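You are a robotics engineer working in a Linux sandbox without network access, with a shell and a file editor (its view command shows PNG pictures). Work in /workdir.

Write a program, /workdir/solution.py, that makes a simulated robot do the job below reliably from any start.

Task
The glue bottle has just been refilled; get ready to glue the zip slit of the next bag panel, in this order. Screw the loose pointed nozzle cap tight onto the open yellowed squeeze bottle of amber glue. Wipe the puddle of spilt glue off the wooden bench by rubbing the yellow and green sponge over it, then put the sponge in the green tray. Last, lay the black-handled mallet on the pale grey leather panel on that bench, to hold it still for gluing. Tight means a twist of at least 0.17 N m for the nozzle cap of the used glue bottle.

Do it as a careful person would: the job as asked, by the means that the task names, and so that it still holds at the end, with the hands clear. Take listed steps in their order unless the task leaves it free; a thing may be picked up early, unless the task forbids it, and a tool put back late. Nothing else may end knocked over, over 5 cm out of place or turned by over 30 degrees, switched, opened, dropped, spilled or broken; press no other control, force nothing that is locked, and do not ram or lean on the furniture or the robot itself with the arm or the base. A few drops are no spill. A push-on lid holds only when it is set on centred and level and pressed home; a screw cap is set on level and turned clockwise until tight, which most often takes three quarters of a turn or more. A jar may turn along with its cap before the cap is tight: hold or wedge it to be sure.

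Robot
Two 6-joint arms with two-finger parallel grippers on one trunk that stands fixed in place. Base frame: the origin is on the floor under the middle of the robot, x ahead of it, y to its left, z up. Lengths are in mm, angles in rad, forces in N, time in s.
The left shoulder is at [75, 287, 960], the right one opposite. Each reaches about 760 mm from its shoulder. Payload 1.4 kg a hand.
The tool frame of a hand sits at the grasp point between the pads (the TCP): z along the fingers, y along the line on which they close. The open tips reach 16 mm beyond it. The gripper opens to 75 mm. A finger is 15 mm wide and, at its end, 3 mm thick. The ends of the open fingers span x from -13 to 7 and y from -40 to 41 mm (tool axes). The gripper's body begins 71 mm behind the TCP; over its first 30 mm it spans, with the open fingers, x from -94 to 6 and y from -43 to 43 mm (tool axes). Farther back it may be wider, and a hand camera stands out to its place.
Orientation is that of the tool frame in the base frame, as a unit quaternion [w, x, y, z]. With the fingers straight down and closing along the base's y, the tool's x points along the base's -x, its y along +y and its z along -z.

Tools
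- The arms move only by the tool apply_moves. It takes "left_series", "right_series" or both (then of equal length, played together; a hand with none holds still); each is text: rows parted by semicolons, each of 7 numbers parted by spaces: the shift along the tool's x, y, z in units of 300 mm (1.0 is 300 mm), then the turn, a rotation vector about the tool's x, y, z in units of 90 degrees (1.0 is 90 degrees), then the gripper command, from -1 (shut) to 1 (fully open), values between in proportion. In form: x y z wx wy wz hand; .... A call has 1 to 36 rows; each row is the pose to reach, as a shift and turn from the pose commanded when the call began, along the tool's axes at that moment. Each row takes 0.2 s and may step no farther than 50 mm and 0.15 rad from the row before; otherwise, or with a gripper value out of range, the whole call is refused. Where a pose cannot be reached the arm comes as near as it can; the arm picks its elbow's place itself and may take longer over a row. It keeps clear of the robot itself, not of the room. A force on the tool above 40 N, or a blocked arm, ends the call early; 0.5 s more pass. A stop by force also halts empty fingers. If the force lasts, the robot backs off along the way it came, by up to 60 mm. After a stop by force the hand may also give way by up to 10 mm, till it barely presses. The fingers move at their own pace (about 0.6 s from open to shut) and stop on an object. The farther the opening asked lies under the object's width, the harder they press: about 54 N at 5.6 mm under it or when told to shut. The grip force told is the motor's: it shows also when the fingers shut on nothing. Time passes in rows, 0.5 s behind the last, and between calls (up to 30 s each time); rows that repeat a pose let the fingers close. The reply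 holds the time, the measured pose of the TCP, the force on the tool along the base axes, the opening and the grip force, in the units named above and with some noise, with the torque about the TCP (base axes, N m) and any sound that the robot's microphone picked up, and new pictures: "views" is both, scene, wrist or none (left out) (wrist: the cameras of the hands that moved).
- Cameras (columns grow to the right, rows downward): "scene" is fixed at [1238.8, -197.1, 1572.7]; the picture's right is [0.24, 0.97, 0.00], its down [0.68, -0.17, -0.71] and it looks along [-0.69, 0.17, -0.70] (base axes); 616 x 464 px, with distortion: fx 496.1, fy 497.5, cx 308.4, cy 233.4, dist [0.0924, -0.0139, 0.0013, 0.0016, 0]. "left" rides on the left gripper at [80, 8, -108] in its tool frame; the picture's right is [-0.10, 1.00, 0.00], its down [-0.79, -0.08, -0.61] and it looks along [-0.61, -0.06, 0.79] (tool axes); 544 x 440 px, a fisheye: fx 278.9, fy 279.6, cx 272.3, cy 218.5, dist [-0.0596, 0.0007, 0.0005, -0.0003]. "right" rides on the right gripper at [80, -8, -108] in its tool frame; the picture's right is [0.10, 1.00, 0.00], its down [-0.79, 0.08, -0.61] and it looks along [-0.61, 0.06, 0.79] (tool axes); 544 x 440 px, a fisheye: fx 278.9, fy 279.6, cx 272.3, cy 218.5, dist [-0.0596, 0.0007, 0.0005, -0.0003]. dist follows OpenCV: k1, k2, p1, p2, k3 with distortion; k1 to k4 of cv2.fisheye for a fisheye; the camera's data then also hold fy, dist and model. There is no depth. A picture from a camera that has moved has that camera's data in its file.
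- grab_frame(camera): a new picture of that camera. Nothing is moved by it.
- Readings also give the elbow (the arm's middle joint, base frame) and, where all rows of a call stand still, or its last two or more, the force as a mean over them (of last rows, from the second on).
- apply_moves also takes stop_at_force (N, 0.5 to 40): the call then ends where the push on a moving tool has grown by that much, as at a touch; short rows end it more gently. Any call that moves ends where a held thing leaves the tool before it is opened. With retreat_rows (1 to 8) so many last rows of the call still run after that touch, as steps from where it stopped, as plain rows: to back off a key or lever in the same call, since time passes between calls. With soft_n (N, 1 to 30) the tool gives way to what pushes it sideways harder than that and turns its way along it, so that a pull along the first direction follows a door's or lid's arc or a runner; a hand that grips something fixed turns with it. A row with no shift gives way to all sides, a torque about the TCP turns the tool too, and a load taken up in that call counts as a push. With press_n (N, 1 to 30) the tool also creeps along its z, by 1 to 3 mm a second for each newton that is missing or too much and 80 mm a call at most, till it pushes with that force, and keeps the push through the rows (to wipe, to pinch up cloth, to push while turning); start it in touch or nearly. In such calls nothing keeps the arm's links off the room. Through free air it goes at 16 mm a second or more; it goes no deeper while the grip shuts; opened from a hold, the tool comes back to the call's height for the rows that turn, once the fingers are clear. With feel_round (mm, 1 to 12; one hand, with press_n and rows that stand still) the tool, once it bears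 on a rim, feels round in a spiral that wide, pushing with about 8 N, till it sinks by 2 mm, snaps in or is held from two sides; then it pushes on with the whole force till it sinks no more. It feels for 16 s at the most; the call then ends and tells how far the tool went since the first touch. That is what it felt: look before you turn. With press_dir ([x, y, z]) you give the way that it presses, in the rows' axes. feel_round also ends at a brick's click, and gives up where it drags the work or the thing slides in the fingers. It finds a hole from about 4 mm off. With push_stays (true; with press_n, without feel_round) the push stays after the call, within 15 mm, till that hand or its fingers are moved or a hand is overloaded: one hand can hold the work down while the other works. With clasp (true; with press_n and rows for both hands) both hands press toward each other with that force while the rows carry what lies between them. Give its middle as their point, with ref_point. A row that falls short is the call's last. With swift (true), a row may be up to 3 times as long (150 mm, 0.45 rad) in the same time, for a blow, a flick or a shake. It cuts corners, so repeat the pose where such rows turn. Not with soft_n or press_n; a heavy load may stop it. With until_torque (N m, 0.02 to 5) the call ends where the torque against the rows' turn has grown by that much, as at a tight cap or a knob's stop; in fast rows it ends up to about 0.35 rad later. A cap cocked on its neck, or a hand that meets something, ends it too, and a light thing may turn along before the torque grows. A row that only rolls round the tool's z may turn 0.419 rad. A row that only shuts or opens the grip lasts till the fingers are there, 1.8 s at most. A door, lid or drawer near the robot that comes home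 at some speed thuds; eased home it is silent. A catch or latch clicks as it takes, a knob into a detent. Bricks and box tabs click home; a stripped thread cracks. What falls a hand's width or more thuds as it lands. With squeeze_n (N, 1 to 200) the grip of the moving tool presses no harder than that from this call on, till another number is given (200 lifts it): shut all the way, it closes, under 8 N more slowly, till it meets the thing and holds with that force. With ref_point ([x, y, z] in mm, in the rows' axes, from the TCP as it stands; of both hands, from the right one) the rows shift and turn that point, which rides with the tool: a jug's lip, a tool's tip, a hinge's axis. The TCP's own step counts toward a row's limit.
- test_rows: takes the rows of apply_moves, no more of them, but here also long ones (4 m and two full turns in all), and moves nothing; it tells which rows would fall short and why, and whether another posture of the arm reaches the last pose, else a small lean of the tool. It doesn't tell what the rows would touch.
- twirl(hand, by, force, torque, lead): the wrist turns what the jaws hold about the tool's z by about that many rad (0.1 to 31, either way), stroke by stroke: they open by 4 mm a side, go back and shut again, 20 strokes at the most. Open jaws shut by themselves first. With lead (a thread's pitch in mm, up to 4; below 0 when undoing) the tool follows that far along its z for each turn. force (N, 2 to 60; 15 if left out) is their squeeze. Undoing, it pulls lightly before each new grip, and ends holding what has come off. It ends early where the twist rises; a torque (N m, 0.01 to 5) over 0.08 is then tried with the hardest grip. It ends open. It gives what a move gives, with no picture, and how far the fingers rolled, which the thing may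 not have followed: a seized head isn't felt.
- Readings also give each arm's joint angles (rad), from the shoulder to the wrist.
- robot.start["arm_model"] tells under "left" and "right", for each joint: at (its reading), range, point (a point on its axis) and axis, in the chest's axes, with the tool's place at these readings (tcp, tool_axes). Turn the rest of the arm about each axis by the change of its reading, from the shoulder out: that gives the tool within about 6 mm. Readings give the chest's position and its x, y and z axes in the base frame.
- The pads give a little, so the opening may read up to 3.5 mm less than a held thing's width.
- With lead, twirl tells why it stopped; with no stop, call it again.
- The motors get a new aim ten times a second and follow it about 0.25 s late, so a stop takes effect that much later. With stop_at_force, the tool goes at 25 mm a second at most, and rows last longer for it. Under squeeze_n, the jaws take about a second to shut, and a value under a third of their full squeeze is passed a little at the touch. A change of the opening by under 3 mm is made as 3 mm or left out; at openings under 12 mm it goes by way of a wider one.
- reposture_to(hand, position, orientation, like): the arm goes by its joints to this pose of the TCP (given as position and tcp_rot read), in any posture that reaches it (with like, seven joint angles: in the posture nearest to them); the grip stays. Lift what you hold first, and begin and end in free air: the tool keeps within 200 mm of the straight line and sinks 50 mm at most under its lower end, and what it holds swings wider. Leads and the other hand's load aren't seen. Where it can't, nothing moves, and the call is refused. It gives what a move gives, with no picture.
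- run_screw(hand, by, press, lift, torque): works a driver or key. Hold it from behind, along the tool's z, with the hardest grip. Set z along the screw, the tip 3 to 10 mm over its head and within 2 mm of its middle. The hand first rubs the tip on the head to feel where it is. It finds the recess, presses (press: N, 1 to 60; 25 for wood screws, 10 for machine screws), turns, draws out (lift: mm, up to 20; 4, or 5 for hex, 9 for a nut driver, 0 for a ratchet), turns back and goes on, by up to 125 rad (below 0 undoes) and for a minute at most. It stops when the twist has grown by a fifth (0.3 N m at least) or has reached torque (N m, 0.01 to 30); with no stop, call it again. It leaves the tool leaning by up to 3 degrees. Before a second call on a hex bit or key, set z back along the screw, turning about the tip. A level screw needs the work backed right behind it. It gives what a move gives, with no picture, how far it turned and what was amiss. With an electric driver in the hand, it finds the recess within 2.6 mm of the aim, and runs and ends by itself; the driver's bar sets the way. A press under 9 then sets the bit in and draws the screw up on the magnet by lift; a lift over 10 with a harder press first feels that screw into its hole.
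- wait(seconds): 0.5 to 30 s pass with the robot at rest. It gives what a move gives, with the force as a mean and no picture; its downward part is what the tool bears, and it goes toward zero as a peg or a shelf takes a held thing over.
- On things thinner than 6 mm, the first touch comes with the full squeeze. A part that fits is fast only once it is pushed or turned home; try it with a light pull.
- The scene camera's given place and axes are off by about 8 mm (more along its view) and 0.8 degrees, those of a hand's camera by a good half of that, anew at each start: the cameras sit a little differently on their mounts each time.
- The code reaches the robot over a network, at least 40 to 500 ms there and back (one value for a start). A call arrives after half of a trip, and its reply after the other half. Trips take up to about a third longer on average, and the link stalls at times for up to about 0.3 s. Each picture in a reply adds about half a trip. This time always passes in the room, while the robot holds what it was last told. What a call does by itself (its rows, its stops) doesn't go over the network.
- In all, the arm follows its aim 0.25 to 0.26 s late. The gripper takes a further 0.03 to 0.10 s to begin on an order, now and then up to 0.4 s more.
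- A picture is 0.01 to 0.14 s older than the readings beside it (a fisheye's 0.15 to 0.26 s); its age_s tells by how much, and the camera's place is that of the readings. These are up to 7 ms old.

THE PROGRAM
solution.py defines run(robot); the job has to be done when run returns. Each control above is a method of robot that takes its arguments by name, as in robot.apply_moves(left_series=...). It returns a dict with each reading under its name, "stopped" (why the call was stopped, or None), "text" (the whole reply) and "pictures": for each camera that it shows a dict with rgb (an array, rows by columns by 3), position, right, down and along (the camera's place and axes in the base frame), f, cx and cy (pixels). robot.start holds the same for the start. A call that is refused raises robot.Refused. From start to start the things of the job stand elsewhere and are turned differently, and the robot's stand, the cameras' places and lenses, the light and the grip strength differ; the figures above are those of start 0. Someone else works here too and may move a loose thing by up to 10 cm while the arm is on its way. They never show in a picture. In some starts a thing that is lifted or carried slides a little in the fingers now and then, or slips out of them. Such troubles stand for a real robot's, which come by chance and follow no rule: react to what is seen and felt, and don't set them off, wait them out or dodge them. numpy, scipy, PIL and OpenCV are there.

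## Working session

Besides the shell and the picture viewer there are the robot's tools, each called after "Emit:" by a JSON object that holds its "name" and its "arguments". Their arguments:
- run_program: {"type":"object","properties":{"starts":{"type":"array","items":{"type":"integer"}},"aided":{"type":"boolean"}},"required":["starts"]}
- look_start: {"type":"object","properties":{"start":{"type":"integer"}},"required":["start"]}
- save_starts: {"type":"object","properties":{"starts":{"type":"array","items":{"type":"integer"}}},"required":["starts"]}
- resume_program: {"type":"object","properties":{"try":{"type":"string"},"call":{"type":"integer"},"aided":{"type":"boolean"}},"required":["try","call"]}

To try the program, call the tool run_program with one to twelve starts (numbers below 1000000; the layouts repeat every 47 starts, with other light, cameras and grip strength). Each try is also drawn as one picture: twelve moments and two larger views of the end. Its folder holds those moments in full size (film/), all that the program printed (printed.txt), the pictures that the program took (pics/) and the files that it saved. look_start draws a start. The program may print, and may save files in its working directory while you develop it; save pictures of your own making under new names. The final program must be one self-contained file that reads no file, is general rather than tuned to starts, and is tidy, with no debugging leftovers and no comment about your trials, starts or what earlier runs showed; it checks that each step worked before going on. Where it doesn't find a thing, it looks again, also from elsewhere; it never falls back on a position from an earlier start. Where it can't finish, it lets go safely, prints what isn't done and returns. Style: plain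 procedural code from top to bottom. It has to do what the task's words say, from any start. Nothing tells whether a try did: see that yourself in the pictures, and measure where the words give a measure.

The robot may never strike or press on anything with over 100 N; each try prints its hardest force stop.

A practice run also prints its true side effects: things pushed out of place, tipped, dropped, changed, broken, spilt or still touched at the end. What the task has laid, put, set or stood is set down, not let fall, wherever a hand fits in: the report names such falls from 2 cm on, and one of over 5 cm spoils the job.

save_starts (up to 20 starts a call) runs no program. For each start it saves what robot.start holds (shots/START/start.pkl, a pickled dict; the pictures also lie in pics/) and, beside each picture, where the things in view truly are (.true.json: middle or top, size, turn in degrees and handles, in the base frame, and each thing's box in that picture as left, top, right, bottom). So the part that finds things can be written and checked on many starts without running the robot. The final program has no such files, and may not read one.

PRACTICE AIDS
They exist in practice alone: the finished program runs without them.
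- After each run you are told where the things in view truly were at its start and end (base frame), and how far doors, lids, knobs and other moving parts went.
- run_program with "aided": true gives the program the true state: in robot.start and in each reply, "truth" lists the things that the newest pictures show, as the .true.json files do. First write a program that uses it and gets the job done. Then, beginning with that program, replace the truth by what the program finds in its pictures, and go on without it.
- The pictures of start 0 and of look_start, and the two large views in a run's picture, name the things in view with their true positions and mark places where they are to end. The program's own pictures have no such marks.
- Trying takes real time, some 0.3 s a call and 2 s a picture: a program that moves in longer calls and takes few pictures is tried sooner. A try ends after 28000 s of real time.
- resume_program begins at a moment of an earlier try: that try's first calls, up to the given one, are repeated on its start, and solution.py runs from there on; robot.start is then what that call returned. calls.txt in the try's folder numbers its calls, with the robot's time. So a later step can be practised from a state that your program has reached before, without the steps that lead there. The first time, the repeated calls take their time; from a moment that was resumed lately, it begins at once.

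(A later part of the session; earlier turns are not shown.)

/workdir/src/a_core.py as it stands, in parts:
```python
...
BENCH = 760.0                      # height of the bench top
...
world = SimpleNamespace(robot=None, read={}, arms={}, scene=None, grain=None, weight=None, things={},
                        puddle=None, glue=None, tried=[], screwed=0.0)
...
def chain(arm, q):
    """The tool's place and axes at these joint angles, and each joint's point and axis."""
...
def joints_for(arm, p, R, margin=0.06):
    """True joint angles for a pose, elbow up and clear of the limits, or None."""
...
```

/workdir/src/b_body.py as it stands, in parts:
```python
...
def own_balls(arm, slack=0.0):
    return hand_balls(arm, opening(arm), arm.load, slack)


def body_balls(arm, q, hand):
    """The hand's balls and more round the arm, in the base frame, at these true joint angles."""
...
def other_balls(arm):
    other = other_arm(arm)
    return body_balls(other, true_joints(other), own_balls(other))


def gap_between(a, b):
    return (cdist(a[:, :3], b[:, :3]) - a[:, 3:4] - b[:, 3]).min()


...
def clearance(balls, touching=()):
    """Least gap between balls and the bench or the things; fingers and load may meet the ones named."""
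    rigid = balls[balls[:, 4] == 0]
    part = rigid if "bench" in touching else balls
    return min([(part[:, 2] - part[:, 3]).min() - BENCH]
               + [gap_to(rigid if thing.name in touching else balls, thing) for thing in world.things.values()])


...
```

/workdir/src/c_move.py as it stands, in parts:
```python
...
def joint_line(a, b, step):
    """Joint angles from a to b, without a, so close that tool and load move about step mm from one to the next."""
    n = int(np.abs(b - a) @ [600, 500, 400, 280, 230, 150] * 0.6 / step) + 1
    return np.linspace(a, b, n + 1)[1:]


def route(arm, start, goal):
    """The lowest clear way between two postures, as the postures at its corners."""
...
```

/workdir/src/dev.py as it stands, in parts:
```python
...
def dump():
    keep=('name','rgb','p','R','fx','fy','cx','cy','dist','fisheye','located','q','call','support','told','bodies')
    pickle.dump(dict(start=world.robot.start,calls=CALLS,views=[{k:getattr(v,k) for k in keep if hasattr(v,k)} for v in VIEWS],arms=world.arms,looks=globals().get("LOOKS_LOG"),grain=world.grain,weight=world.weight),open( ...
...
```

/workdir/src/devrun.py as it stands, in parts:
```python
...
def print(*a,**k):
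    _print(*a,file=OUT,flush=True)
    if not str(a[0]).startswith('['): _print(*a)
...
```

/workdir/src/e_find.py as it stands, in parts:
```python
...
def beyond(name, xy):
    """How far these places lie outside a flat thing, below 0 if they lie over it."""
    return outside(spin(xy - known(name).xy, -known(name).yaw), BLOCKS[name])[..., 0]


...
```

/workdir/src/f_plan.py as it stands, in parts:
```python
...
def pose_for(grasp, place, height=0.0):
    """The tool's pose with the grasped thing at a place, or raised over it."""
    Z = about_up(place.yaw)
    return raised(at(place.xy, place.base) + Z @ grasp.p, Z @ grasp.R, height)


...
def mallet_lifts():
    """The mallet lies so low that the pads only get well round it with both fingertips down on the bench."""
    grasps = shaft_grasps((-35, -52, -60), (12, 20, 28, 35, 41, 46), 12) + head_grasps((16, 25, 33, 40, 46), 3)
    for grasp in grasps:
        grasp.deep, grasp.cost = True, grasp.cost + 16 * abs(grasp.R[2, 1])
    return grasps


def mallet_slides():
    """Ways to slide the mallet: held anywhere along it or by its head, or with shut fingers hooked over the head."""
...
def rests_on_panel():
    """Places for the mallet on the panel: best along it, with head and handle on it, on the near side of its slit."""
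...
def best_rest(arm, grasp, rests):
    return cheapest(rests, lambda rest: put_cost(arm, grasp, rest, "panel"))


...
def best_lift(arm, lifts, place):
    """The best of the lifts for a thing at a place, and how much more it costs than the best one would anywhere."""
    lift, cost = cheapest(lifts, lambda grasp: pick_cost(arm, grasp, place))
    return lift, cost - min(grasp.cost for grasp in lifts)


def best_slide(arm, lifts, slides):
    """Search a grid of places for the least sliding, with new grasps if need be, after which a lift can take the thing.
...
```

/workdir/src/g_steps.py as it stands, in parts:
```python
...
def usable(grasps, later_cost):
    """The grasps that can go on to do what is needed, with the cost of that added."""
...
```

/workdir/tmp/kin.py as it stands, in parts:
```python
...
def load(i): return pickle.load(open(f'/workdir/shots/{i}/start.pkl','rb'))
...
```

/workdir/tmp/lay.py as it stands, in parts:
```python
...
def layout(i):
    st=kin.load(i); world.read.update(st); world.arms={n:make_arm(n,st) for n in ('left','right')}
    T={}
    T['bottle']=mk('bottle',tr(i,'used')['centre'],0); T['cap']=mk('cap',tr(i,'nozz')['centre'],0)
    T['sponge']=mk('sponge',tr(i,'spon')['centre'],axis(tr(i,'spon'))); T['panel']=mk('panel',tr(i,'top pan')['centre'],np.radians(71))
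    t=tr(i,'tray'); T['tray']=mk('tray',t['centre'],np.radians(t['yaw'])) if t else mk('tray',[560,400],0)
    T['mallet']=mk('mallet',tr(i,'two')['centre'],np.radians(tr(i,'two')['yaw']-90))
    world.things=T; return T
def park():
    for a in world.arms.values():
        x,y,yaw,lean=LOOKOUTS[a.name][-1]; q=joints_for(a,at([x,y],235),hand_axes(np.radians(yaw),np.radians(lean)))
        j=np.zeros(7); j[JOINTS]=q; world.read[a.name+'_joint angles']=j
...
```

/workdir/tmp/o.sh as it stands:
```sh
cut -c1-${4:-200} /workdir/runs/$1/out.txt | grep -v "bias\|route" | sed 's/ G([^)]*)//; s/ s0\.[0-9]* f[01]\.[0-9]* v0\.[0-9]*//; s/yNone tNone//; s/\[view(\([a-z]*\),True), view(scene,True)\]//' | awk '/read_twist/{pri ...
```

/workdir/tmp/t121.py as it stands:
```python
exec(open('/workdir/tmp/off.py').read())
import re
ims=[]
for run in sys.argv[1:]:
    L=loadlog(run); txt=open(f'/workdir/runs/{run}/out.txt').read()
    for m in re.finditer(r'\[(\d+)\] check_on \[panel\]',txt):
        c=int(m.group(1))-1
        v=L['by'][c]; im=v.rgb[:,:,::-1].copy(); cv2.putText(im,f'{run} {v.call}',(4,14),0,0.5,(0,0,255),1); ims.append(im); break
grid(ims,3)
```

```bash
cd /workdir && python tmp/t120.py all | grep ^056; for r in runs/056*; do sh tmp/o.sh ${r#runs/} | grep "check_on \[panel\]\|lay_mallet\|\[20\|\[35"; done; grep -h "route" runs/056*/out.txt | tail -30; python tmp/t121.py 056_start734 056_start783 056_start785 056_start752 056_start779 056_start792
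```

```text
056_start734 0s/0/13.5 3s/71/13.5 10s/44/13.5 12s/40/13.5 13s/32/13.5 14s/22/13.5 15s/6/13.5 17s/7/13.5 18s/3/13.5 
056_start752 0s/0/30.4 3s/70/30.4 11s/172/30.4 13s/44/30.4 15s/28/30.4 16s/19/30.4 17s/11/30.4 18s/11/30.4 19s/5/30.4 
056_start779 0s/0/30.8 3s/69/30.4 11s/38/30.4 12s/37/30.4 15s/27/30.4 16s/11/30.4 17s/10/30.4 18s/5/30.4 20s/2/30.4 
056_start783 0s/0/13.7 2s/70/13.3 10s/41/13.3 11s/41/13.3 13s/40/13.3 14s/27/13.3 16s/12/13.3 17s/12/13.3 18s/10/13.3 19s/7/13.3 
056_start785 0s/0/13.6 2s/72/13.6 11s/82/13.6 12s/37/13.6 14s/34/13.6 16s/24/13.6 17s/7/13.6 18s/-0/13.6 19s/3/13.6 21s/-4/13.6 
056_start792 0s/0/13.5 3s/72/13.4 11s/142/13.4 14s/46/13.4 16s/43/13.4 17s/28/13.4 18s/19/13.4 19s/13/13.4 20s/12/13.4 21s/5/13.4 
[20] check_on [mallet]  -> 0.59 mal=0.56/0.71 bot!0.22/0.00 cap!0.60/0.38 tra=0.63 pan=0.82 spo=0.75 | mal:0.59/0.71 cap:- now P([ 828.2 -295.1] 354 b0 s0.57 f0.79 
[53] check_on [panel]  -> 0.00 pan=0.74 bot!0.32/0.54 cap!0.72/0.54 tra=0.61 spo!0.04 | pan:0.76/1.00 bot:0.39/0.55 cap:0.79/0.56 now P([646.4  71.4] 71 b0 s0.89 f1
[58] lower right P([645.9  92.5] 63 b3) [35, 20, 10, 4, 1] -> 2.11 tcp[616.1  30.6  22.1] op13.5 F[-1.9, -0.9, -4.7]  
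[65] lay_mallet  -> None overhang -13 P([648.   92.1] 64 b3)P([646.4  71.4] 71 b0) 18.3s
[20] check_on [mallet]  -> 0.69 mal=0.54/0.70 bot=0.37/0.77 cap=0.83/0.75 tra=0.65 pan=0.89 spo=0.85 | mal:0.57/0.69 now P([ 723.9 -282.7] 111 b0)
[54] check_on [panel]  -> 0.00 pan=0.91 bot=0.36/0.70 cap=0.84/0.75 tra=0.65 spo=0.82 | pan:0.90/1.00 now P([701.1  19.4] 71 b0) true  
[58] lower right P([698.1  41.5] 71 b3) [20, 10, 4, 1] -> 5.96 tcp[633.6 -50.6  26. ] op30.4 F[-5.7, -3.3, -1.5]  
[65] lay_mallet  -> None overhang -19 P([696.1  48.4] 72 b3)P([701.1  19.4] 71 b0) 17.5s
[20] check_on [mallet]  -> 0.52 mal=0.44/0.70 bot=0.38/0.77 cap=0.51/0.64 tra=0.71 pan=0.84 spo=0.92 | mal:0.44/0.69 now P([ 658.6 -518. ] 272 b0)
[55] check_on [panel]  -> 0.00 pan=0.91 bot=0.31/0.73 cap!-0.01/0.66 tra=0.71 spo=0.92 | pan:0.90/1.00 cap:- now P([695.5  23.3] 71 b0) true  
[59] lower right P([692.4  45.5] 71 b3) [20, 10, 4, 1] -> 2.50 tcp[626.9 -47.5  21.5] op30.4 F[-2.0, 0.0, -0.5]  
[66] lay_mallet  -> None overhang -20 P([693.9  47.9] 70 b3)P([695.5  23.3] 71 b0) 19.3s
[20] check_on [mallet]  -> 0.69 mal=0.56/0.76 bot=0.24/0.80 cap=0.73/0.76 tra=0.75 pan=0.89 spo=0.90 | mal:0.56/0.76 now P([ 621.4 -318.2] 250 b0)
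[55] check_on [panel]  -> 0.00 pan=0.83 bot=0.16/0.85 cap!-0.50/0.16 tra=0.75 spo=0.88 | pan:0.82/1.00 cap:- now P([645.1  13.3] 71 b0) true  
[60] lower right P([642.3  35.5] 71 b3) [35, 20, 10, 4, 1] -> 7.39 tcp[620.2 -30.1  27.1] op13.3 F[3.4, 1.0, 1.1]  
[67] lay_mallet  -> None overhang -19 P([646.1  35.8] 71 b3)P([645.1  13.3] 71 b0) 18.0s
[20] check_on [mallet]  -> 0.18 mal=0.44/0.67 bot=0.24/0.80 cap!0.53/0.00 tra=0.83 pan=0.91 spo=0.95 | mal:0.44/0.67 now P([ 613.1 -326.2] 264 b0)
[54] check_on [panel]  -> 0.00 pan=0.83 bot=0.15/0.81 cap!0.08/0.26 tra=0.83 spo=0.95 | pan:0.82/1.00 now P([644.8   8.2] 70 b0) true  
[59] lower right P([642.2  30.4] 70 b3) [35, 20, 10, 4, 1] -> 4.59 tcp[621.6 -27.3  23.5] op13.6 F[9.9, 2.3, -4.5]  
[66] lay_mallet  -> None overhang -16 P([640.4  29.9] 71 b3)P([644.8   8.2] 70 b0) 17.2s
[20] check_on [mallet]  -> 0.26 mal=0.43/0.70 bot=0.31/0.73 cap=0.74/0.76 tra=0.77 pan=0.90 spo=0.82 | mal:0.43/0.69 now P([ 718.2 -297.7] 329 b0)
[54] check_on [panel]  -> 0.00 pan=0.85 bot!0.10/0.44 cap!0.17/0.36 tra=0.77 spo=0.74 | pan:0.83/1.00 now P([690.5  -7.9] 69 b0) true  
[59] lower right P([702.7   8. ] 53 b3) [35, 20, 10, 4, 1] -> 4.55 tcp[662.  -46.2  24. ] op13.4 F[3.4, -0.1, -2.2]  
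[66] lay_mallet  -> None overhang -8 P([699.2   6.5] 54 b3)P([690.5  -7.9] 69 b0) 18.0s
[6] route right [ 400. -100.  235.] lift 0.00
[8] route right [ 520. -220.  235.] lift 0.00
[10] route right [ 400. -440.  235.] lift 0.00
[13] route right [ 618. -285.   94.] lift 0.00
[34] route right [ 582. -254.   89.] lift 0.07
[51] route right [616. -39.  52.] lift 0.14
[63] route right [ 520. -220.  235.] lift 0.00
[66] route right [ 400. -440.  235.] lift 0.00
[0] route left [400.  80. 235.] lift 0.00
[2] route left [500. 220. 235.] lift 0.00
[4] route left [380. 380. 235.] lift 0.00
[6] route right [ 400. -100.  235.] lift 0.00
[8] route right [ 520. -220.  235.] lift 0.00
[10] route right [ 400. -440.  235.] lift 0.00
[13] route right [ 570. -213.   90.] lift 0.00
[34] route right [ 551. -232.   89.] lift 0.07
[50] route right [618. -36.  51.] lift 0.14
[62] route right [ 520. -220.  235.] lift 0.00
[65] route right [ 400. -440.  235.] lift 0.00
[0] route left [400.  80. 235.] lift 0.00
[2] route left [500. 220. 235.] lift 0.00
[4] route left [380. 380. 235.] lift 0.00
[6] route right [ 400. -100.  235.] lift 0.00
[8] route right [ 520. -220.  235.] lift 0.00
[10] route right [ 400. -440.  235.] lift 0.00
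[13] route right [ 598. -286.   90.] lift 0.00
[34] route right [ 576. -275.   89.] lift 0.07
[50] route right [655. -54.  51.] lift 0.14
[62] route right [ 520. -220.  235.] lift 0.07
[65] route right [ 400. -440.  235.] lift 0.00
```

View /workdir/tmp/m.png

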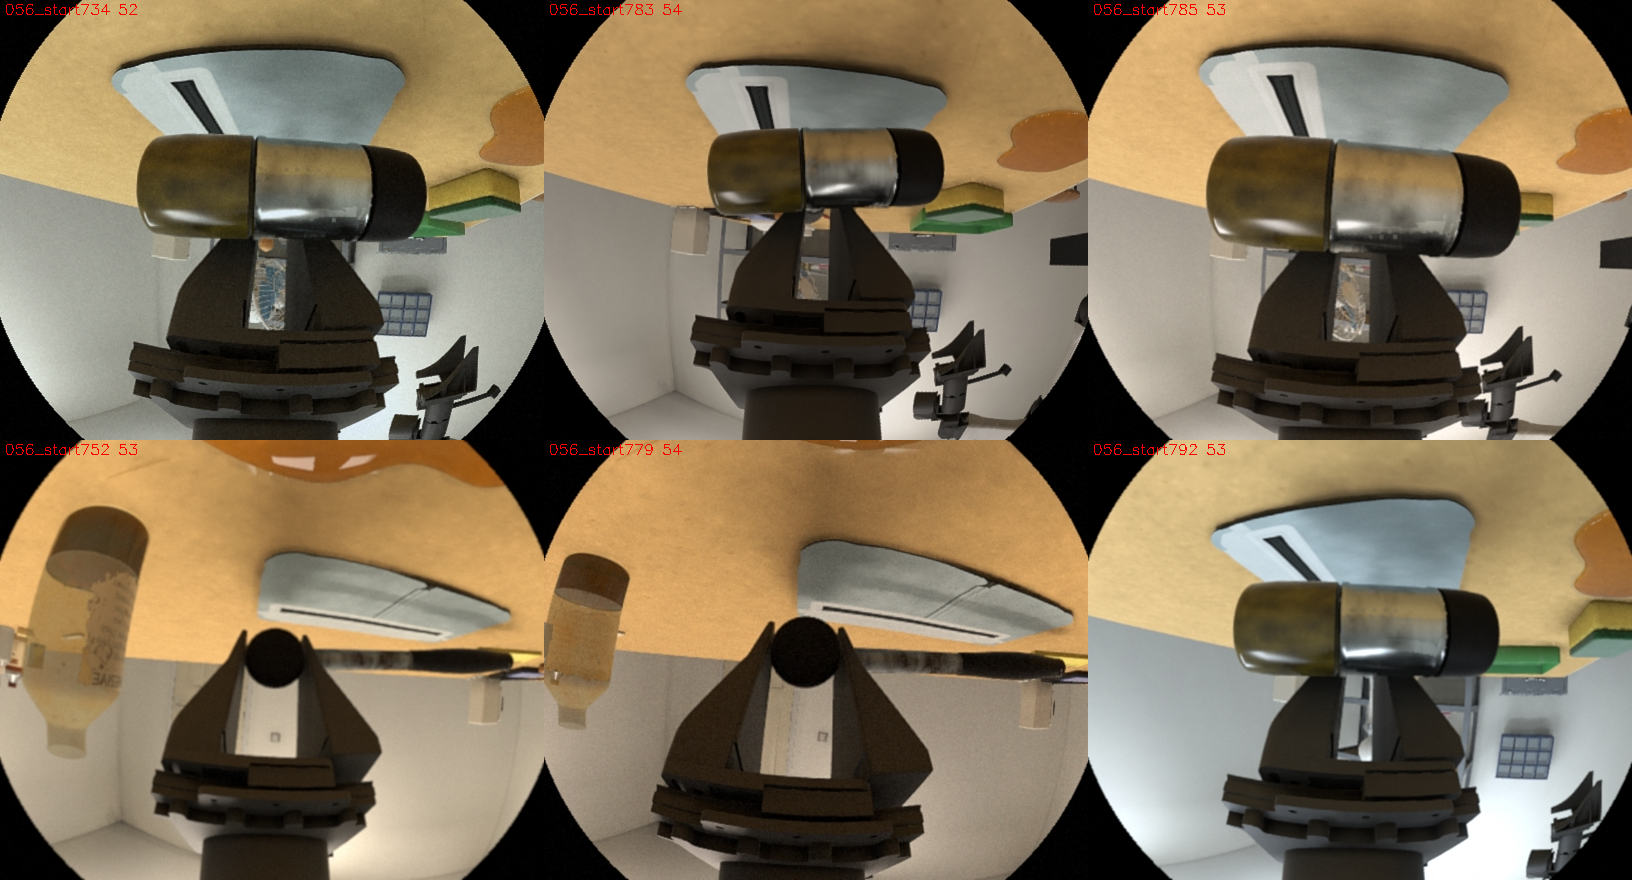

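```bash
cd /workdir && cat tmp/t114.py
```

```text
exec(open('/workdir/tmp/lay.py').read())
def desc(g): return '%s s%d lean %.0f roll %.0f'%('hook' if not g.width else 'head' if g.width>45 else 'shaft',g.p[0],np.degrees(np.arccos(-g.R[2,2])),np.degrees(np.arcsin(g.R[2,1])))
def clutter(i):
    C={}
    for k in (i,i+47):
        if k>59: break
        for c in ('scene','left','right'):
            for t in kin.truth(k,c):
                if 'centre' in t and not any(t['name'].startswith(n) for n in ('used','nozzle cap of the used','spon','tray','top pan','two')) and 700<t['centre'][2]<900: C[t['name']]=t
    return C
def sim(arm,L,m,C=None):
    s=''
    for k in range(5):
        g,ex=best_lift(arm,L,m); r=ex>(20 if m.base else 4.5) and best_slide(arm,L,mallet_slides())
        if not r: return s+(' LIFT %s ex %.1f'%(desc(g),ex) if g else ' FAIL')
        d=r[1][-1].xy-m.xy; s+=' slide %s by %s %.0f;'%(desc(r[0]),d.round(),np.degrees(r[1][-1].yaw-m.yaw))
        if C:
            F=np.vstack([footprint('mallet',p) for p in r[1][1:]]); n=min(C,key=lambda n:cdist([C[n]['centre'][:2]],F).min()); dd=cdist([C[n]['centre'][:2]],F).min()
            if dd<130: s+=' (%s %.0f)'%(n,dd)
        m.xy,m.yaw=r[1][-1].xy,r[1][-1].yaw
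    return s+' DITHER'
if __name__=='__main__':
  for i in range(int(sys.argv[1]),47,2):
    T=layout(i); T['cap'].xy=T['bottle'].xy; T['cap'].base=106; T.pop('sponge'); park(); arm=world.arms['right']; m=T['mallet']
    rests=rests_on_panel(); L=usable(mallet_lifts(),lambda g:best_rest(arm,g,rests)[1]); t=time.time()
    print(i,len(L),sim(arm,L,m,clutter(i)),'%.1fs'%(time.time()-t),flush=True)
```

```bash
cd /workdir && cat > tmp/t122.py <<'E'
exec(open('/workdir/tmp/t114.py').read().split("if __name__")[0])
def plan(arm,L,m):
    for k in range(5):
        g,ex=best_lift(arm,L,m); r=ex>4.5 and best_slide(arm,L,mallet_slides())
        if not r: return g
        m.xy,m.yaw=r[1][-1].xy,r[1][-1].yaw
out={}
for i in range(int(sys.argv[1]),47,2):
    T=layout(i); T['cap'].xy=T['bottle'].xy; T['cap'].base=106; T.pop('sponge'); park(); arm=world.arms['right']; m=T['mallet']
    rests=rests_on_panel(); L=usable(mallet_lifts(),lambda g:best_rest(arm,g,rests)[1]); g=plan(arm,L,m)
    out[i]=(g,m.xy,m.yaw)
pickle.dump(out,open('/workdir/tmp/mplans%s.pkl'%sys.argv[1],'wb'))
E
cat tmp/lay.py; (python tmp/t122.py 0 & python tmp/t122.py 1; wait)
```

```text
exec(open('/workdir/tmp/off.py').read())
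import time
sys.path.insert(0,'/workdir/tmp'); import kin
def tr(i,n):
    for k in (i,i+47):
        if k>59: break
        for c in ('scene','left','right'):
            for t in kin.truth(k,c):
                if t['name'].startswith(n) and 'centre' in t: return t
def axis(t):
    c=np.array(t['corners'])[:,:2]; return direction(max([c[1]-c[0],c[2]-c[1]],key=np.linalg.norm))
def mk(n,xy,yaw): return SimpleNamespace(name=n,xy=np.array(xy[:2],float),yaw=yaw,base=0.0)
def layout(i):
    st=kin.load(i); world.read.update(st); world.arms={n:make_arm(n,st) for n in ('left','right')}
    T={}
    T['bottle']=mk('bottle',tr(i,'used')['centre'],0); T['cap']=mk('cap',tr(i,'nozz')['centre'],0)
    T['sponge']=mk('sponge',tr(i,'spon')['centre'],axis(tr(i,'spon'))); T['panel']=mk('panel',tr(i,'top pan')['centre'],np.radians(71))
    t=tr(i,'tray'); T['tray']=mk('tray',t['centre'],np.radians(t['yaw'])) if t else mk('tray',[560,400],0)
    T['mallet']=mk('mallet',tr(i,'two')['centre'],np.radians(tr(i,'two')['yaw']-90))
    world.things=T; return T
def park():
    for a in world.arms.values():
        x,y,yaw,lean=LOOKOUTS[a.name][-1]; q=joints_for(a,at([x,y],235),hand_axes(np.radians(yaw),np.radians(lean)))
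        j=np.zeros(7); j[JOINTS]=q; world.read[a.name+'_joint angles']=j
world.weight=(MAP_XY[...,0]>330)*1.0
```

```bash
cd /workdir && cat > tmp/t123.py <<'E'
exec(open('/workdir/tmp/lay.py').read())
P={}
for k in '01': P.update(pickle.load(open('/workdir/tmp/mplans%s.pkl'%k,'rb')))
def expo(arm,start,corners):
    qs=[]
    for a,b in zip([start]+corners,corners): qs+=list(joint_line(a,b,22)); qs+=qs[-1:]*2
    t=0; top=0; gap=99
    for q in qs:
        p,R=chain(arm,q)[:2]; Z=R@arm.load.R.T; c=p+Z@(np.array([-52,0,0])-arm.load.p)
        h=c[2]-BENCH-3; top=max(top,h)
        if h>45 and beyond('panel',c[:2])<15: t+=0.2
        gap=min(gap,clearance(body_balls(arm,q,own_balls(arm))))
    return t,top,0.2*len(qs),gap
tot=[]
for i in sorted(P):
    T=layout(i); T['cap'].xy=T['bottle'].xy; T['cap'].base=106; T.pop('sponge'); park(); arm=world.arms['right']; m=T.pop('mallet')
    g,m.xy,m.yaw=P[i]; arm.load=g; arm.burden=4; world.read['right_opening']=13.5 if g.width<45 else 30.4
    rest=best_rest(arm,g,rests_on_panel())[0]
    start=joints_for(arm,*pose_for(g,m,70),0.02); s='%2d %s '%(i,'shaft' if g.width<45 else 'head ')
    row=[]
    for H in (70,32):
        goal=joints_for(arm,*pose_for(g,rest,H),0.02); t=time.time(); c=route(arm,start,goal); t=time.time()-t
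        e=expo(arm,start,c); row+=e
        s+=' | H%d lift %.2f over %.1fs top %3.0f dur %.1f gap %.0f cpu %.1f'%(H,goal[1]-c[-2][1] if len(c)>1 else 0,*e,t)
    tot.append(row); print(s,flush=True)
print(np.mean(tot,0))
E
python tmp/t123.py
```

```text
 0 head   | H70 lift 0.22 over 3.6s top 212 dur 8.4 gap 43 cpu 0.1 | H32 lift 0.30 over 3.6s top 241 dur 9.6 gap 31 cpu 0.1
 1 shaft  | H70 lift 0.00 over 2.2s top  70 dur 5.2 gap 50 cpu 0.0 | H32 lift 0.07 over 2.8s top 104 dur 6.8 gap 31 cpu 0.0
 2 head   | H70 lift 0.30 over 3.6s top 263 dur 8.0 gap 58 cpu 0.1 | H32 lift 0.30 over 3.2s top 258 dur 8.4 gap 31 cpu 0.1
 3 shaft  | H70 lift 0.00 over 1.4s top  70 dur 4.4 gap 71 cpu 0.0 | H32 lift 0.00 over 0.0s top  66 dur 4.8 gap 31 cpu 0.0
 4 head   | H70 lift 0.22 over 3.2s top 210 dur 7.2 gap 44 cpu 0.1 | H32 lift 0.07 over 2.4s top 106 dur 6.8 gap 29 cpu 0.0
 5 head   | H70 lift 0.22 over 4.0s top 205 dur 8.0 gap 52 cpu 0.1 | H32 lift 0.22 over 3.4s top 192 dur 8.2 gap 31 cpu 0.1
 6 head   | H70 lift 0.52 over 4.4s top 402 dur 13.4 gap 53 cpu 0.3 | H32 lift 0.52 over 3.8s top 379 dur 12.8 gap 31 cpu 0.3
 7 head   | H70 lift 0.00 over 1.6s top  70 dur 3.6 gap 67 cpu 0.0 | H32 lift 0.00 over 0.0s top  64 dur 4.0 gap 31 cpu 0.0
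 8 shaft  | H70 lift 0.14 over 2.4s top 151 dur 7.6 gap 53 cpu 0.1 | H32 lift 0.14 over 2.4s top 135 dur 8.2 gap 31 cpu 0.1
 9 shaft  | H70 lift 0.00 over 1.6s top  70 dur 3.8 gap 32 cpu 0.0 | H32 lift 0.07 over 2.2s top 109 dur 6.0 gap 31 cpu 0.0
10 head   | H70 lift 0.22 over 2.8s top 212 dur 7.0 gap 36 cpu 0.1 | H32 lift 0.22 over 2.2s top 186 dur 7.4 gap 30 cpu 0.1
11 shaft  | H70 lift 0.07 over 2.6s top 112 dur 7.2 gap 32 cpu 0.0 | H32 lift 0.14 over 3.0s top 134 dur 8.6 gap 29 cpu 0.1
12 shaft  | H70 lift 0.00 over 1.2s top  70 dur 3.4 gap 71 cpu 0.0 | H32 lift 0.00 over 0.0s top  65 dur 4.0 gap 31 cpu 0.0
13 shaft  | H70 lift 0.14 over 3.0s top 154 dur 8.2 gap 51 cpu 0.1 | H32 lift 0.14 over 2.8s top 134 dur 7.8 gap 31 cpu 0.1
14 head   | H70 lift 0.22 over 4.2s top 209 dur 9.2 gap 32 cpu 0.1 | H32 lift 0.30 over 4.2s top 229 dur 10.4 gap 31 cpu 0.2
15 head   | H70 lift 0.00 over 2.4s top  70 dur 4.6 gap 62 cpu 0.0 | H32 lift 0.00 over 0.0s top  64 dur 4.2 gap 31 cpu 0.0
16 shaft  | H70 lift 0.30 over 3.2s top 234 dur 10.2 gap 41 cpu 0.2 | H32 lift 0.22 over 2.6s top 165 dur 9.8 gap 28 cpu 0.1
17 shaft  | H70 lift 0.00 over 1.2s top  70 dur 4.0 gap 58 cpu 0.0 | H32 lift 0.00 over 0.0s top  65 dur 4.8 gap 31 cpu 0.0
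18 head   | H70 lift 0.07 over 3.8s top 113 dur 9.0 gap 31 cpu 0.1 | H32 lift 0.00 over 0.0s top  66 dur 8.0 gap 30 cpu 0.0
19 shaft  | H70 lift 0.07 over 2.4s top 108 dur 6.2 gap 43 cpu 0.0 | H32 lift 0.00 over 0.0s top  66 dur 5.2 gap 31 cpu 0.0
20 shaft  | H70 lift 0.14 over 2.4s top 151 dur 7.2 gap 33 cpu 0.1 | H32 lift 0.14 over 2.4s top 149 dur 7.6 gap 31 cpu 0.1
21 shaft  | H70 lift 0.00 over 1.8s top  70 dur 4.2 gap 16 cpu 0.0 | H32 lift 0.00 over 0.0s top  65 dur 5.2 gap 16 cpu 0.0
22 head   | H70 lift 0.40 over 4.4s top 316 dur 11.2 gap 49 cpu 0.2 | H32 lift 0.40 over 3.6s top 287 dur 10.6 gap 31 cpu 0.2
23 shaft  | H70 lift 0.07 over 2.8s top 113 dur 7.4 gap 17 cpu 0.0 | H32 lift 0.14 over 3.4s top 143 dur 8.8 gap 27 cpu 0.1
24 shaft  | H70 lift 0.00 over 1.8s top  70 dur 6.8 gap 69 cpu 0.0 | H32 lift 0.00 over 0.0s top  66 dur 7.0 gap 31 cpu 0.0
25 shaft  | H70 lift 0.00 over 1.2s top  70 dur 3.0 gap 65 cpu 0.0 | H32 lift 0.00 over 0.0s top  65 dur 3.8 gap 31 cpu 0.0
26 shaft  | H70 lift 0.22 over 2.6s top 205 dur 7.8 gap 44 cpu 0.1 | H32 lift 0.14 over 2.4s top 135 dur 8.0 gap 31 cpu 0.1
27 head   | H70 lift 0.30 over 3.2s top 263 dur 8.8 gap 39 cpu 0.1 | H32 lift 0.30 over 2.8s top 233 dur 9.4 gap 31 cpu 0.1
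28 head   | H70 lift 0.22 over 2.8s top 210 dur 7.4 gap 37 cpu 0.1 | H32 lift 0.30 over 2.8s top 230 dur 8.8 gap 31 cpu 0.1
29 shaft  | H70 lift 0.22 over 2.6s top 205 dur 6.2 gap 32 cpu 0.1 | H32 lift 0.22 over 2.6s top 204 dur 7.2 gap 31 cpu 0.1
30 shaft  | H70 lift 0.14 over 2.6s top 148 dur 9.0 gap 26 cpu 0.1 | H32 lift 0.22 over 2.8s top 171 dur 10.0 gap 21 cpu 0.1
31 shaft  | H70 lift 0.07 over 2.8s top 112 dur 7.0 gap 29 cpu 0.0 | H32 lift 0.14 over 2.8s top 139 dur 7.2 gap 31 cpu 0.1
32 shaft  | H70 lift 0.22 over 2.8s top 205 dur 7.8 gap 20 cpu 0.1 | H32 lift 0.14 over 2.6s top 148 dur 8.4 gap 31 cpu 0.1
33 shaft  | H70 lift 0.14 over 3.0s top 154 dur 7.0 gap 40 cpu 0.1 | H32 lift 0.14 over 3.2s top 133 dur 7.6 gap 31 cpu 0.1
34 shaft  | H70 lift 0.14 over 2.2s top 154 dur 5.6 gap 31 cpu 0.1 | H32 lift 0.07 over 2.0s top 109 dur 6.2 gap 30 cpu 0.0
35 head   | H70 lift 0.00 over 2.6s top  70 dur 6.0 gap 39 cpu 0.0 | H32 lift 0.00 over 0.0s top  66 dur 6.0 gap 31 cpu 0.0
36 shaft  | H70 lift 0.00 over 2.4s top  75 dur 8.6 gap 70 cpu 0.0 | H32 lift 0.00 over 1.0s top  68 dur 9.4 gap 31 cpu 0.0
37 shaft  | H70 lift 0.30 over 3.8s top 250 dur 10.2 gap 34 cpu 0.2 | H32 lift 0.30 over 4.0s top 221 dur 11.2 gap 31 cpu 0.2
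38 shaft  | H70 lift 0.14 over 2.8s top 154 dur 7.8 gap 30 cpu 0.1 | H32 lift 0.14 over 3.0s top 129 dur 8.6 gap 30 cpu 0.1
39 shaft  | H70 lift 0.00 over 2.2s top  70 dur 4.4 gap 68 cpu 0.0 | H32 lift 0.00 over 0.8s top  66 dur 5.2 gap 31 cpu 0.0
40 head   | H70 lift 0.22 over 2.8s top 211 dur 7.2 gap 32 cpu 0.1 | H32 lift 0.22 over 2.6s top 179 dur 8.0 gap 31 cpu 0.1
41 shaft  | H70 lift 0.07 over 2.4s top 110 dur 6.2 gap 42 cpu 0.0 | H32 lift 0.00 over 0.0s top  65 dur 5.8 gap 31 cpu 0.0
42 shaft  | H70 lift 0.00 over 1.8s top  70 dur 4.6 gap 70 cpu 0.0 | H32 lift 0.00 over 0.2s top  66 dur 5.0 gap 31 cpu 0.0
43 head   | H70 lift 0.30 over 5.0s top 260 dur 10.0 gap 30 cpu 0.1 | H32 lift 0.30 over 4.4s top 237 dur 10.2 gap 30 cpu 0.1
44 shaft  | H70 lift 0.00 over 1.8s top  70 dur 8.2 gap 31 cpu 0.0 | H32 lift 0.07 over 2.4s top  97 dur 9.8 gap 31 cpu 0.1
45 shaft  | H70 lift 0.00 over 1.4s top  70 dur 4.6 gap 65 cpu 0.0 | H32 lift 0.00 over 0.0s top  65 dur 5.4 gap 31 cpu 0.0
46 head   | H70 lift 0.22 over 3.6s top 210 dur 9.0 gap 41 cpu 0.1 | H32 lift 0.30 over 3.6s top 236 dur 10.2 gap 31 cpu 0.2
[  2.69 151.89   7.06  44.22   2.   140.39   7.58  30.1 ]
```

```bash
cd /workdir && cat > tmp/t124.py <<'E'
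src=open('/workdir/tmp/t123.py').read().split('tot=[]')[0]; exec(src)
def route2(arm,start,goal,opts):
    hand, others = own_balls(arm), other_balls(arm)
    def gap(q):
        balls = body_balls(arm, q, hand)
        return min(clearance(balls), gap_between(balls, others))
    ends = [(gap(q), chain(arm, q)[0]) for q in (start, goal)]
    ways = []
    for lift,part in opts:
        corners = [q - [0, lift, 0, 0, 0, 0] for q in (start, start+part*(goal-start)) if lift] + [goal]
        path = np.vstack([joint_line(a, b, 14) for a, b in zip([start] + corners, corners)])
        gaps = np.array([gap(q) for q in path])
        wanted = [min(32, *(g + 0.15 * np.linalg.norm(chain(arm, q)[0] - p) for g, p in ends)) - 4 for q in path]
        if gaps.min() > min(2.0, ends[0][0] - 3):
            ways.append(((gaps - wanted).min(), corners,lift,part))
            if ways[-1][0] >= 0:
                break
    return max(ways, key=lambda way: way[0])[1:]
Ls=(0, 0.07, 0.14, 0.22, 0.3, 0.4, 0.52, 0.65)
V={'now':[(l,1) for l in Ls],'A':list(itertools.product(Ls,(0.5,0.75,1))),'B':list(itertools.product(Ls,(0.4,0.6,0.8,1))),'C':sorted(itertools.product(Ls,(0.4,0.6,0.8,1)),key=lambda o:o[0]+0.4*o[1])}
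tot=[]
for i in sorted(P):
    T=layout(i); T['cap'].xy=T['bottle'].xy; T['cap'].base=106; T.pop('sponge'); park(); arm=world.arms['right']; m=T.pop('mallet')
    g,m.xy,m.yaw=P[i]; arm.load=g; arm.burden=4; world.read['right_opening']=13.5 if g.width<45 else 30.4
    rest=best_rest(arm,g,rests_on_panel())[0]
    start=joints_for(arm,*pose_for(g,m,70),0.02); s='%2d %s '%(i,'shaft' if g.width<45 else 'head ')
    row=[]; goal=joints_for(arm,*pose_for(g,rest,32),0.02)
    for k,o in V.items():
        t=time.time(); c,l,f=route2(arm,start,goal,o); t=time.time()-t
        e=expo(arm,start,c); row+=e+(t,)
        s+=' | %.2f/%.1f %.1fs top %3.0f g%.0f c%.1f'%(l,f,e[0],e[1],e[3],t)
    tot.append(row); print(s,flush=True)
print(np.mean(tot,0).reshape(-1,5))
E
python tmp/t124.py
```

```text
 0 head   | 0.30/1.0 3.6s top 241 g31 c0.1 | 0.30/0.8 3.6s top 241 g31 c0.4 | 0.30/0.8 3.4s top 241 g31 c0.5 | 0.30/0.8 3.4s top 241 g31 c0.6
 1 shaft  | 0.07/1.0 2.8s top 104 g31 c0.0 | 0.07/0.5 1.8s top 104 g31 c0.1 | 0.07/0.4 1.6s top 104 g31 c0.1 | 0.07/0.4 1.6s top 104 g31 c0.0
 2 head   | 0.30/1.0 3.2s top 258 g31 c0.1 | 0.30/0.5 2.2s top 258 g31 c0.3 | 0.30/0.4 2.2s top 258 g31 c0.4 | 0.30/0.4 2.2s top 258 g31 c0.3
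 3 shaft  | 0.00/1.0 0.0s top  66 g31 c0.0 | 0.00/0.5 0.0s top  66 g31 c0.0 | 0.00/0.4 0.0s top  66 g31 c0.0 | 0.00/0.4 0.0s top  66 g31 c0.0
 4 head   | 0.07/1.0 2.4s top 106 g29 c0.0 | 0.07/0.5 1.6s top 106 g29 c0.1 | 0.07/0.4 1.6s top 106 g29 c0.1 | 0.07/0.4 1.6s top 106 g29 c0.0
 5 head   | 0.22/1.0 3.4s top 192 g31 c0.1 | 0.22/0.8 3.6s top 192 g31 c0.3 | 0.22/0.8 3.6s top 192 g31 c0.4 | 0.22/0.8 3.6s top 192 g31 c0.4
 6 head   | 0.52/1.0 3.8s top 379 g31 c0.3 | 0.52/1.0 3.8s top 379 g31 c0.8 | 0.52/1.0 3.8s top 379 g31 c1.1 | 0.52/1.0 3.8s top 379 g31 c1.2
 7 head   | 0.00/1.0 0.0s top  64 g31 c0.0 | 0.00/0.5 0.0s top  64 g31 c0.0 | 0.00/0.4 0.0s top  64 g31 c0.0 | 0.00/0.4 0.0s top  64 g31 c0.0
 8 shaft  | 0.14/1.0 2.4s top 135 g31 c0.1 | 0.14/0.8 2.0s top 135 g31 c0.2 | 0.14/0.8 2.2s top 135 g31 c0.3 | 0.22/0.4 1.2s top 175 g28 c0.2
 9 shaft  | 0.07/1.0 2.2s top 109 g31 c0.0 | 0.07/0.5 1.2s top 109 g31 c0.1 | 0.07/0.4 1.0s top 109 g31 c0.1 | 0.07/0.4 1.0s top 109 g31 c0.0
10 head   | 0.22/1.0 2.2s top 186 g30 c0.1 | 0.22/0.5 1.4s top 186 g30 c0.2 | 0.22/0.6 1.4s top 186 g30 c0.3 | 0.22/0.6 1.4s top 186 g30 c0.2
11 shaft  | 0.14/1.0 3.0s top 134 g29 c0.1 | 0.14/0.5 1.8s top 134 g29 c0.2 | 0.14/0.4 1.6s top 134 g29 c0.2 | 0.14/0.4 1.6s top 134 g29 c0.1
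12 shaft  | 0.00/1.0 0.0s top  65 g31 c0.0 | 0.00/0.5 0.0s top  65 g31 c0.0 | 0.00/0.4 0.0s top  65 g31 c0.0 | 0.00/0.4 0.0s top  65 g31 c0.0
13 shaft  | 0.14/1.0 2.8s top 134 g31 c0.1 | 0.14/0.8 2.6s top 134 g31 c0.2 | 0.14/0.6 1.8s top 134 g28 c0.2 | 0.14/0.6 1.8s top 134 g28 c0.2
14 head   | 0.30/1.0 4.2s top 229 g31 c0.2 | 0.30/1.0 4.2s top 229 g31 c0.5 | 0.30/1.0 4.2s top 229 g31 c0.6 | 0.30/1.0 4.2s top 229 g31 c0.7
15 head   | 0.00/1.0 0.0s top  64 g31 c0.0 | 0.00/0.5 0.0s top  64 g31 c0.0 | 0.00/0.4 0.0s top  64 g31 c0.0 | 0.00/0.4 0.0s top  64 g31 c0.0
16 shaft  | 0.22/1.0 2.8s top 165 g28 c0.1 | 0.22/1.0 2.8s top 165 g28 c0.4 | 0.22/1.0 2.8s top 165 g28 c0.5 | 0.22/1.0 2.8s top 165 g28 c0.6
17 shaft  | 0.00/1.0 0.0s top  65 g31 c0.0 | 0.00/0.5 0.0s top  65 g31 c0.0 | 0.00/0.4 0.0s top  65 g31 c0.0 | 0.00/0.4 0.0s top  65 g31 c0.0
18 head   | 0.00/1.0 0.0s top  66 g30 c0.0 | 0.00/0.5 0.0s top  66 g30 c0.0 | 0.00/0.4 0.0s top  66 g30 c0.0 | 0.00/0.4 0.0s top  66 g30 c0.0
19 shaft  | 0.00/1.0 0.0s top  66 g31 c0.0 | 0.00/0.5 0.0s top  66 g31 c0.0 | 0.00/0.4 0.0s top  66 g31 c0.0 | 0.00/0.4 0.0s top  66 g31 c0.0
20 shaft  | 0.14/1.0 2.4s top 149 g31 c0.1 | 0.14/0.5 1.4s top 149 g31 c0.2 | 0.14/0.4 1.4s top 149 g31 c0.2 | 0.14/0.4 1.4s top 149 g31 c0.1
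21 shaft  | 0.00/1.0 0.0s top  65 g16 c0.0 | 0.00/0.5 0.0s top  65 g16 c0.0 | 0.00/0.4 0.0s top  65 g16 c0.0 | 0.00/0.4 0.0s top  65 g16 c0.0
22 head   | 0.40/1.0 3.6s top 287 g31 c0.2 | 0.40/0.8 3.8s top 256 g31 c0.5 | 0.40/0.6 2.8s top 253 g31 c0.7 | 0.40/0.6 2.8s top 253 g31 c0.7
23 shaft  | 0.14/1.0 3.4s top 143 g27 c0.1 | 0.14/1.0 3.4s top 143 g27 c0.3 | 0.14/1.0 3.4s top 143 g27 c0.3 | 0.14/1.0 3.4s top 143 g27 c0.4
24 shaft  | 0.00/1.0 0.0s top  66 g31 c0.0 | 0.00/0.5 0.0s top  66 g31 c0.0 | 0.00/0.4 0.0s top  66 g31 c0.0 | 0.00/0.4 0.0s top  66 g31 c0.0
25 shaft  | 0.00/1.0 0.0s top  65 g31 c0.0 | 0.00/0.5 0.0s top  65 g31 c0.0 | 0.00/0.4 0.0s top  65 g31 c0.0 | 0.00/0.4 0.0s top  65 g31 c0.0
26 shaft  | 0.14/1.0 2.4s top 135 g31 c0.1 | 0.14/0.8 2.2s top 135 g31 c0.2 | 0.14/0.6 1.2s top 135 g31 c0.2 | 0.14/0.6 1.2s top 135 g31 c0.2
27 head   | 0.30/1.0 2.8s top 233 g31 c0.1 | 0.30/0.8 2.2s top 219 g31 c0.4 | 0.30/0.6 1.6s top 213 g31 c0.5 | 0.30/0.6 1.6s top 213 g31 c0.5
28 head   | 0.30/1.0 2.8s top 230 g31 c0.1 | 0.30/0.8 2.6s top 216 g31 c0.3 | 0.30/0.8 2.8s top 218 g31 c0.5 | 0.30/0.8 2.8s top 218 g31 c0.5
29 shaft  | 0.22/1.0 2.6s top 204 g31 c0.1 | 0.22/0.8 2.6s top 204 g31 c0.2 | 0.22/0.6 2.0s top 204 g31 c0.3 | 0.22/0.6 2.0s top 204 g31 c0.2
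30 shaft  | 0.22/1.0 2.8s top 171 g21 c0.1 | 0.22/1.0 2.8s top 171 g21 c0.4 | 0.22/1.0 2.8s top 171 g21 c0.5 | 0.22/1.0 2.8s top 171 g21 c0.6
31 shaft  | 0.14/1.0 2.8s top 139 g31 c0.1 | 0.14/0.5 1.6s top 139 g29 c0.1 | 0.14/0.6 1.8s top 139 g31 c0.2 | 0.14/0.6 1.8s top 139 g31 c0.2
32 shaft  | 0.14/1.0 2.6s top 148 g31 c0.1 | 0.14/0.8 2.4s top 148 g29 c0.2 | 0.14/0.8 2.4s top 148 g31 c0.3 | 0.22/0.6 2.0s top 195 g29 c0.3
33 shaft  | 0.14/1.0 3.2s top 133 g31 c0.1 | 0.14/0.8 3.0s top 133 g31 c0.2 | 0.14/0.6 2.6s top 133 g30 c0.2 | 0.14/0.6 2.6s top 133 g30 c0.2
34 shaft  | 0.07/1.0 2.0s top 109 g30 c0.0 | 0.07/0.8 1.8s top 109 g29 c0.1 | 0.07/0.8 1.8s top 109 g30 c0.1 | 0.14/0.6 1.4s top 152 g31 c0.1
35 head   | 0.00/1.0 0.0s top  66 g31 c0.0 | 0.00/0.5 0.0s top  66 g31 c0.0 | 0.00/0.4 0.0s top  66 g31 c0.0 | 0.00/0.4 0.0s top  66 g31 c0.0
36 shaft  | 0.00/1.0 1.0s top  68 g31 c0.0 | 0.00/0.5 1.0s top  68 g31 c0.0 | 0.00/0.4 1.0s top  68 g31 c0.0 | 0.00/0.4 1.0s top  68 g31 c0.0
37 shaft  | 0.30/1.0 4.0s top 221 g31 c0.2 | 0.30/0.8 3.6s top 194 g31 c0.5 | 0.30/0.8 3.8s top 198 g31 c0.6 | 0.30/0.8 3.8s top 198 g31 c0.7
38 shaft  | 0.14/1.0 3.0s top 129 g30 c0.1 | 0.14/0.8 2.6s top 129 g30 c0.2 | 0.14/0.8 2.8s top 129 g30 c0.3 | 0.22/0.4 1.8s top 165 g29 c0.2
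39 shaft  | 0.00/1.0 0.8s top  66 g31 c0.0 | 0.00/0.5 0.8s top  66 g31 c0.0 | 0.00/0.4 0.8s top  66 g31 c0.0 | 0.00/0.4 0.8s top  66 g31 c0.0
40 head   | 0.22/1.0 2.8s top 179 g31 c0.1 | 0.22/0.5 1.6s top 175 g31 c0.2 | 0.22/0.4 1.4s top 175 g31 c0.3 | 0.22/0.4 1.4s top 175 g31 c0.2
41 shaft  | 0.00/1.0 0.0s top  65 g31 c0.0 | 0.00/0.5 0.0s top  65 g31 c0.0 | 0.00/0.4 0.0s top  65 g31 c0.0 | 0.00/0.4 0.0s top  65 g31 c0.0
42 shaft  | 0.00/1.0 0.2s top  66 g31 c0.0 | 0.00/0.5 0.2s top  66 g31 c0.0 | 0.00/0.4 0.2s top  66 g31 c0.0 | 0.00/0.4 0.2s top  66 g31 c0.0
43 head   | 0.30/1.0 4.4s top 237 g30 c0.1 | 0.30/0.5 3.8s top 237 g30 c0.4 | 0.30/0.4 3.6s top 236 g30 c0.5 | 0.30/0.4 3.6s top 236 g30 c0.3
44 shaft  | 0.07/1.0 2.4s top  97 g31 c0.1 | 0.07/0.5 0.6s top  97 g31 c0.1 | 0.07/0.4 0.6s top  97 g31 c0.2 | 0.07/0.4 0.6s top  97 g31 c0.1
45 shaft  | 0.00/1.0 0.0s top  65 g31 c0.0 | 0.00/0.5 0.0s top  65 g31 c0.0 | 0.00/0.4 0.0s top  65 g31 c0.0 | 0.00/0.4 0.0s top  65 g31 c0.0
46 head   | 0.30/1.0 3.6s top 236 g31 c0.1 | 0.30/0.8 3.4s top 236 g31 c0.4 | 0.30/0.8 3.6s top 236 g31 c0.6 | 0.30/0.8 3.6s top 236 g31 c0.6
[[  2.01 140.39   7.59  30.1    0.08]
 [  1.7  138.51   7.6   30.02   0.19]
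 [  1.61 138.43   7.62  30.03   0.25]
 [  1.55 141.95   7.65  29.96   0.23]]
```

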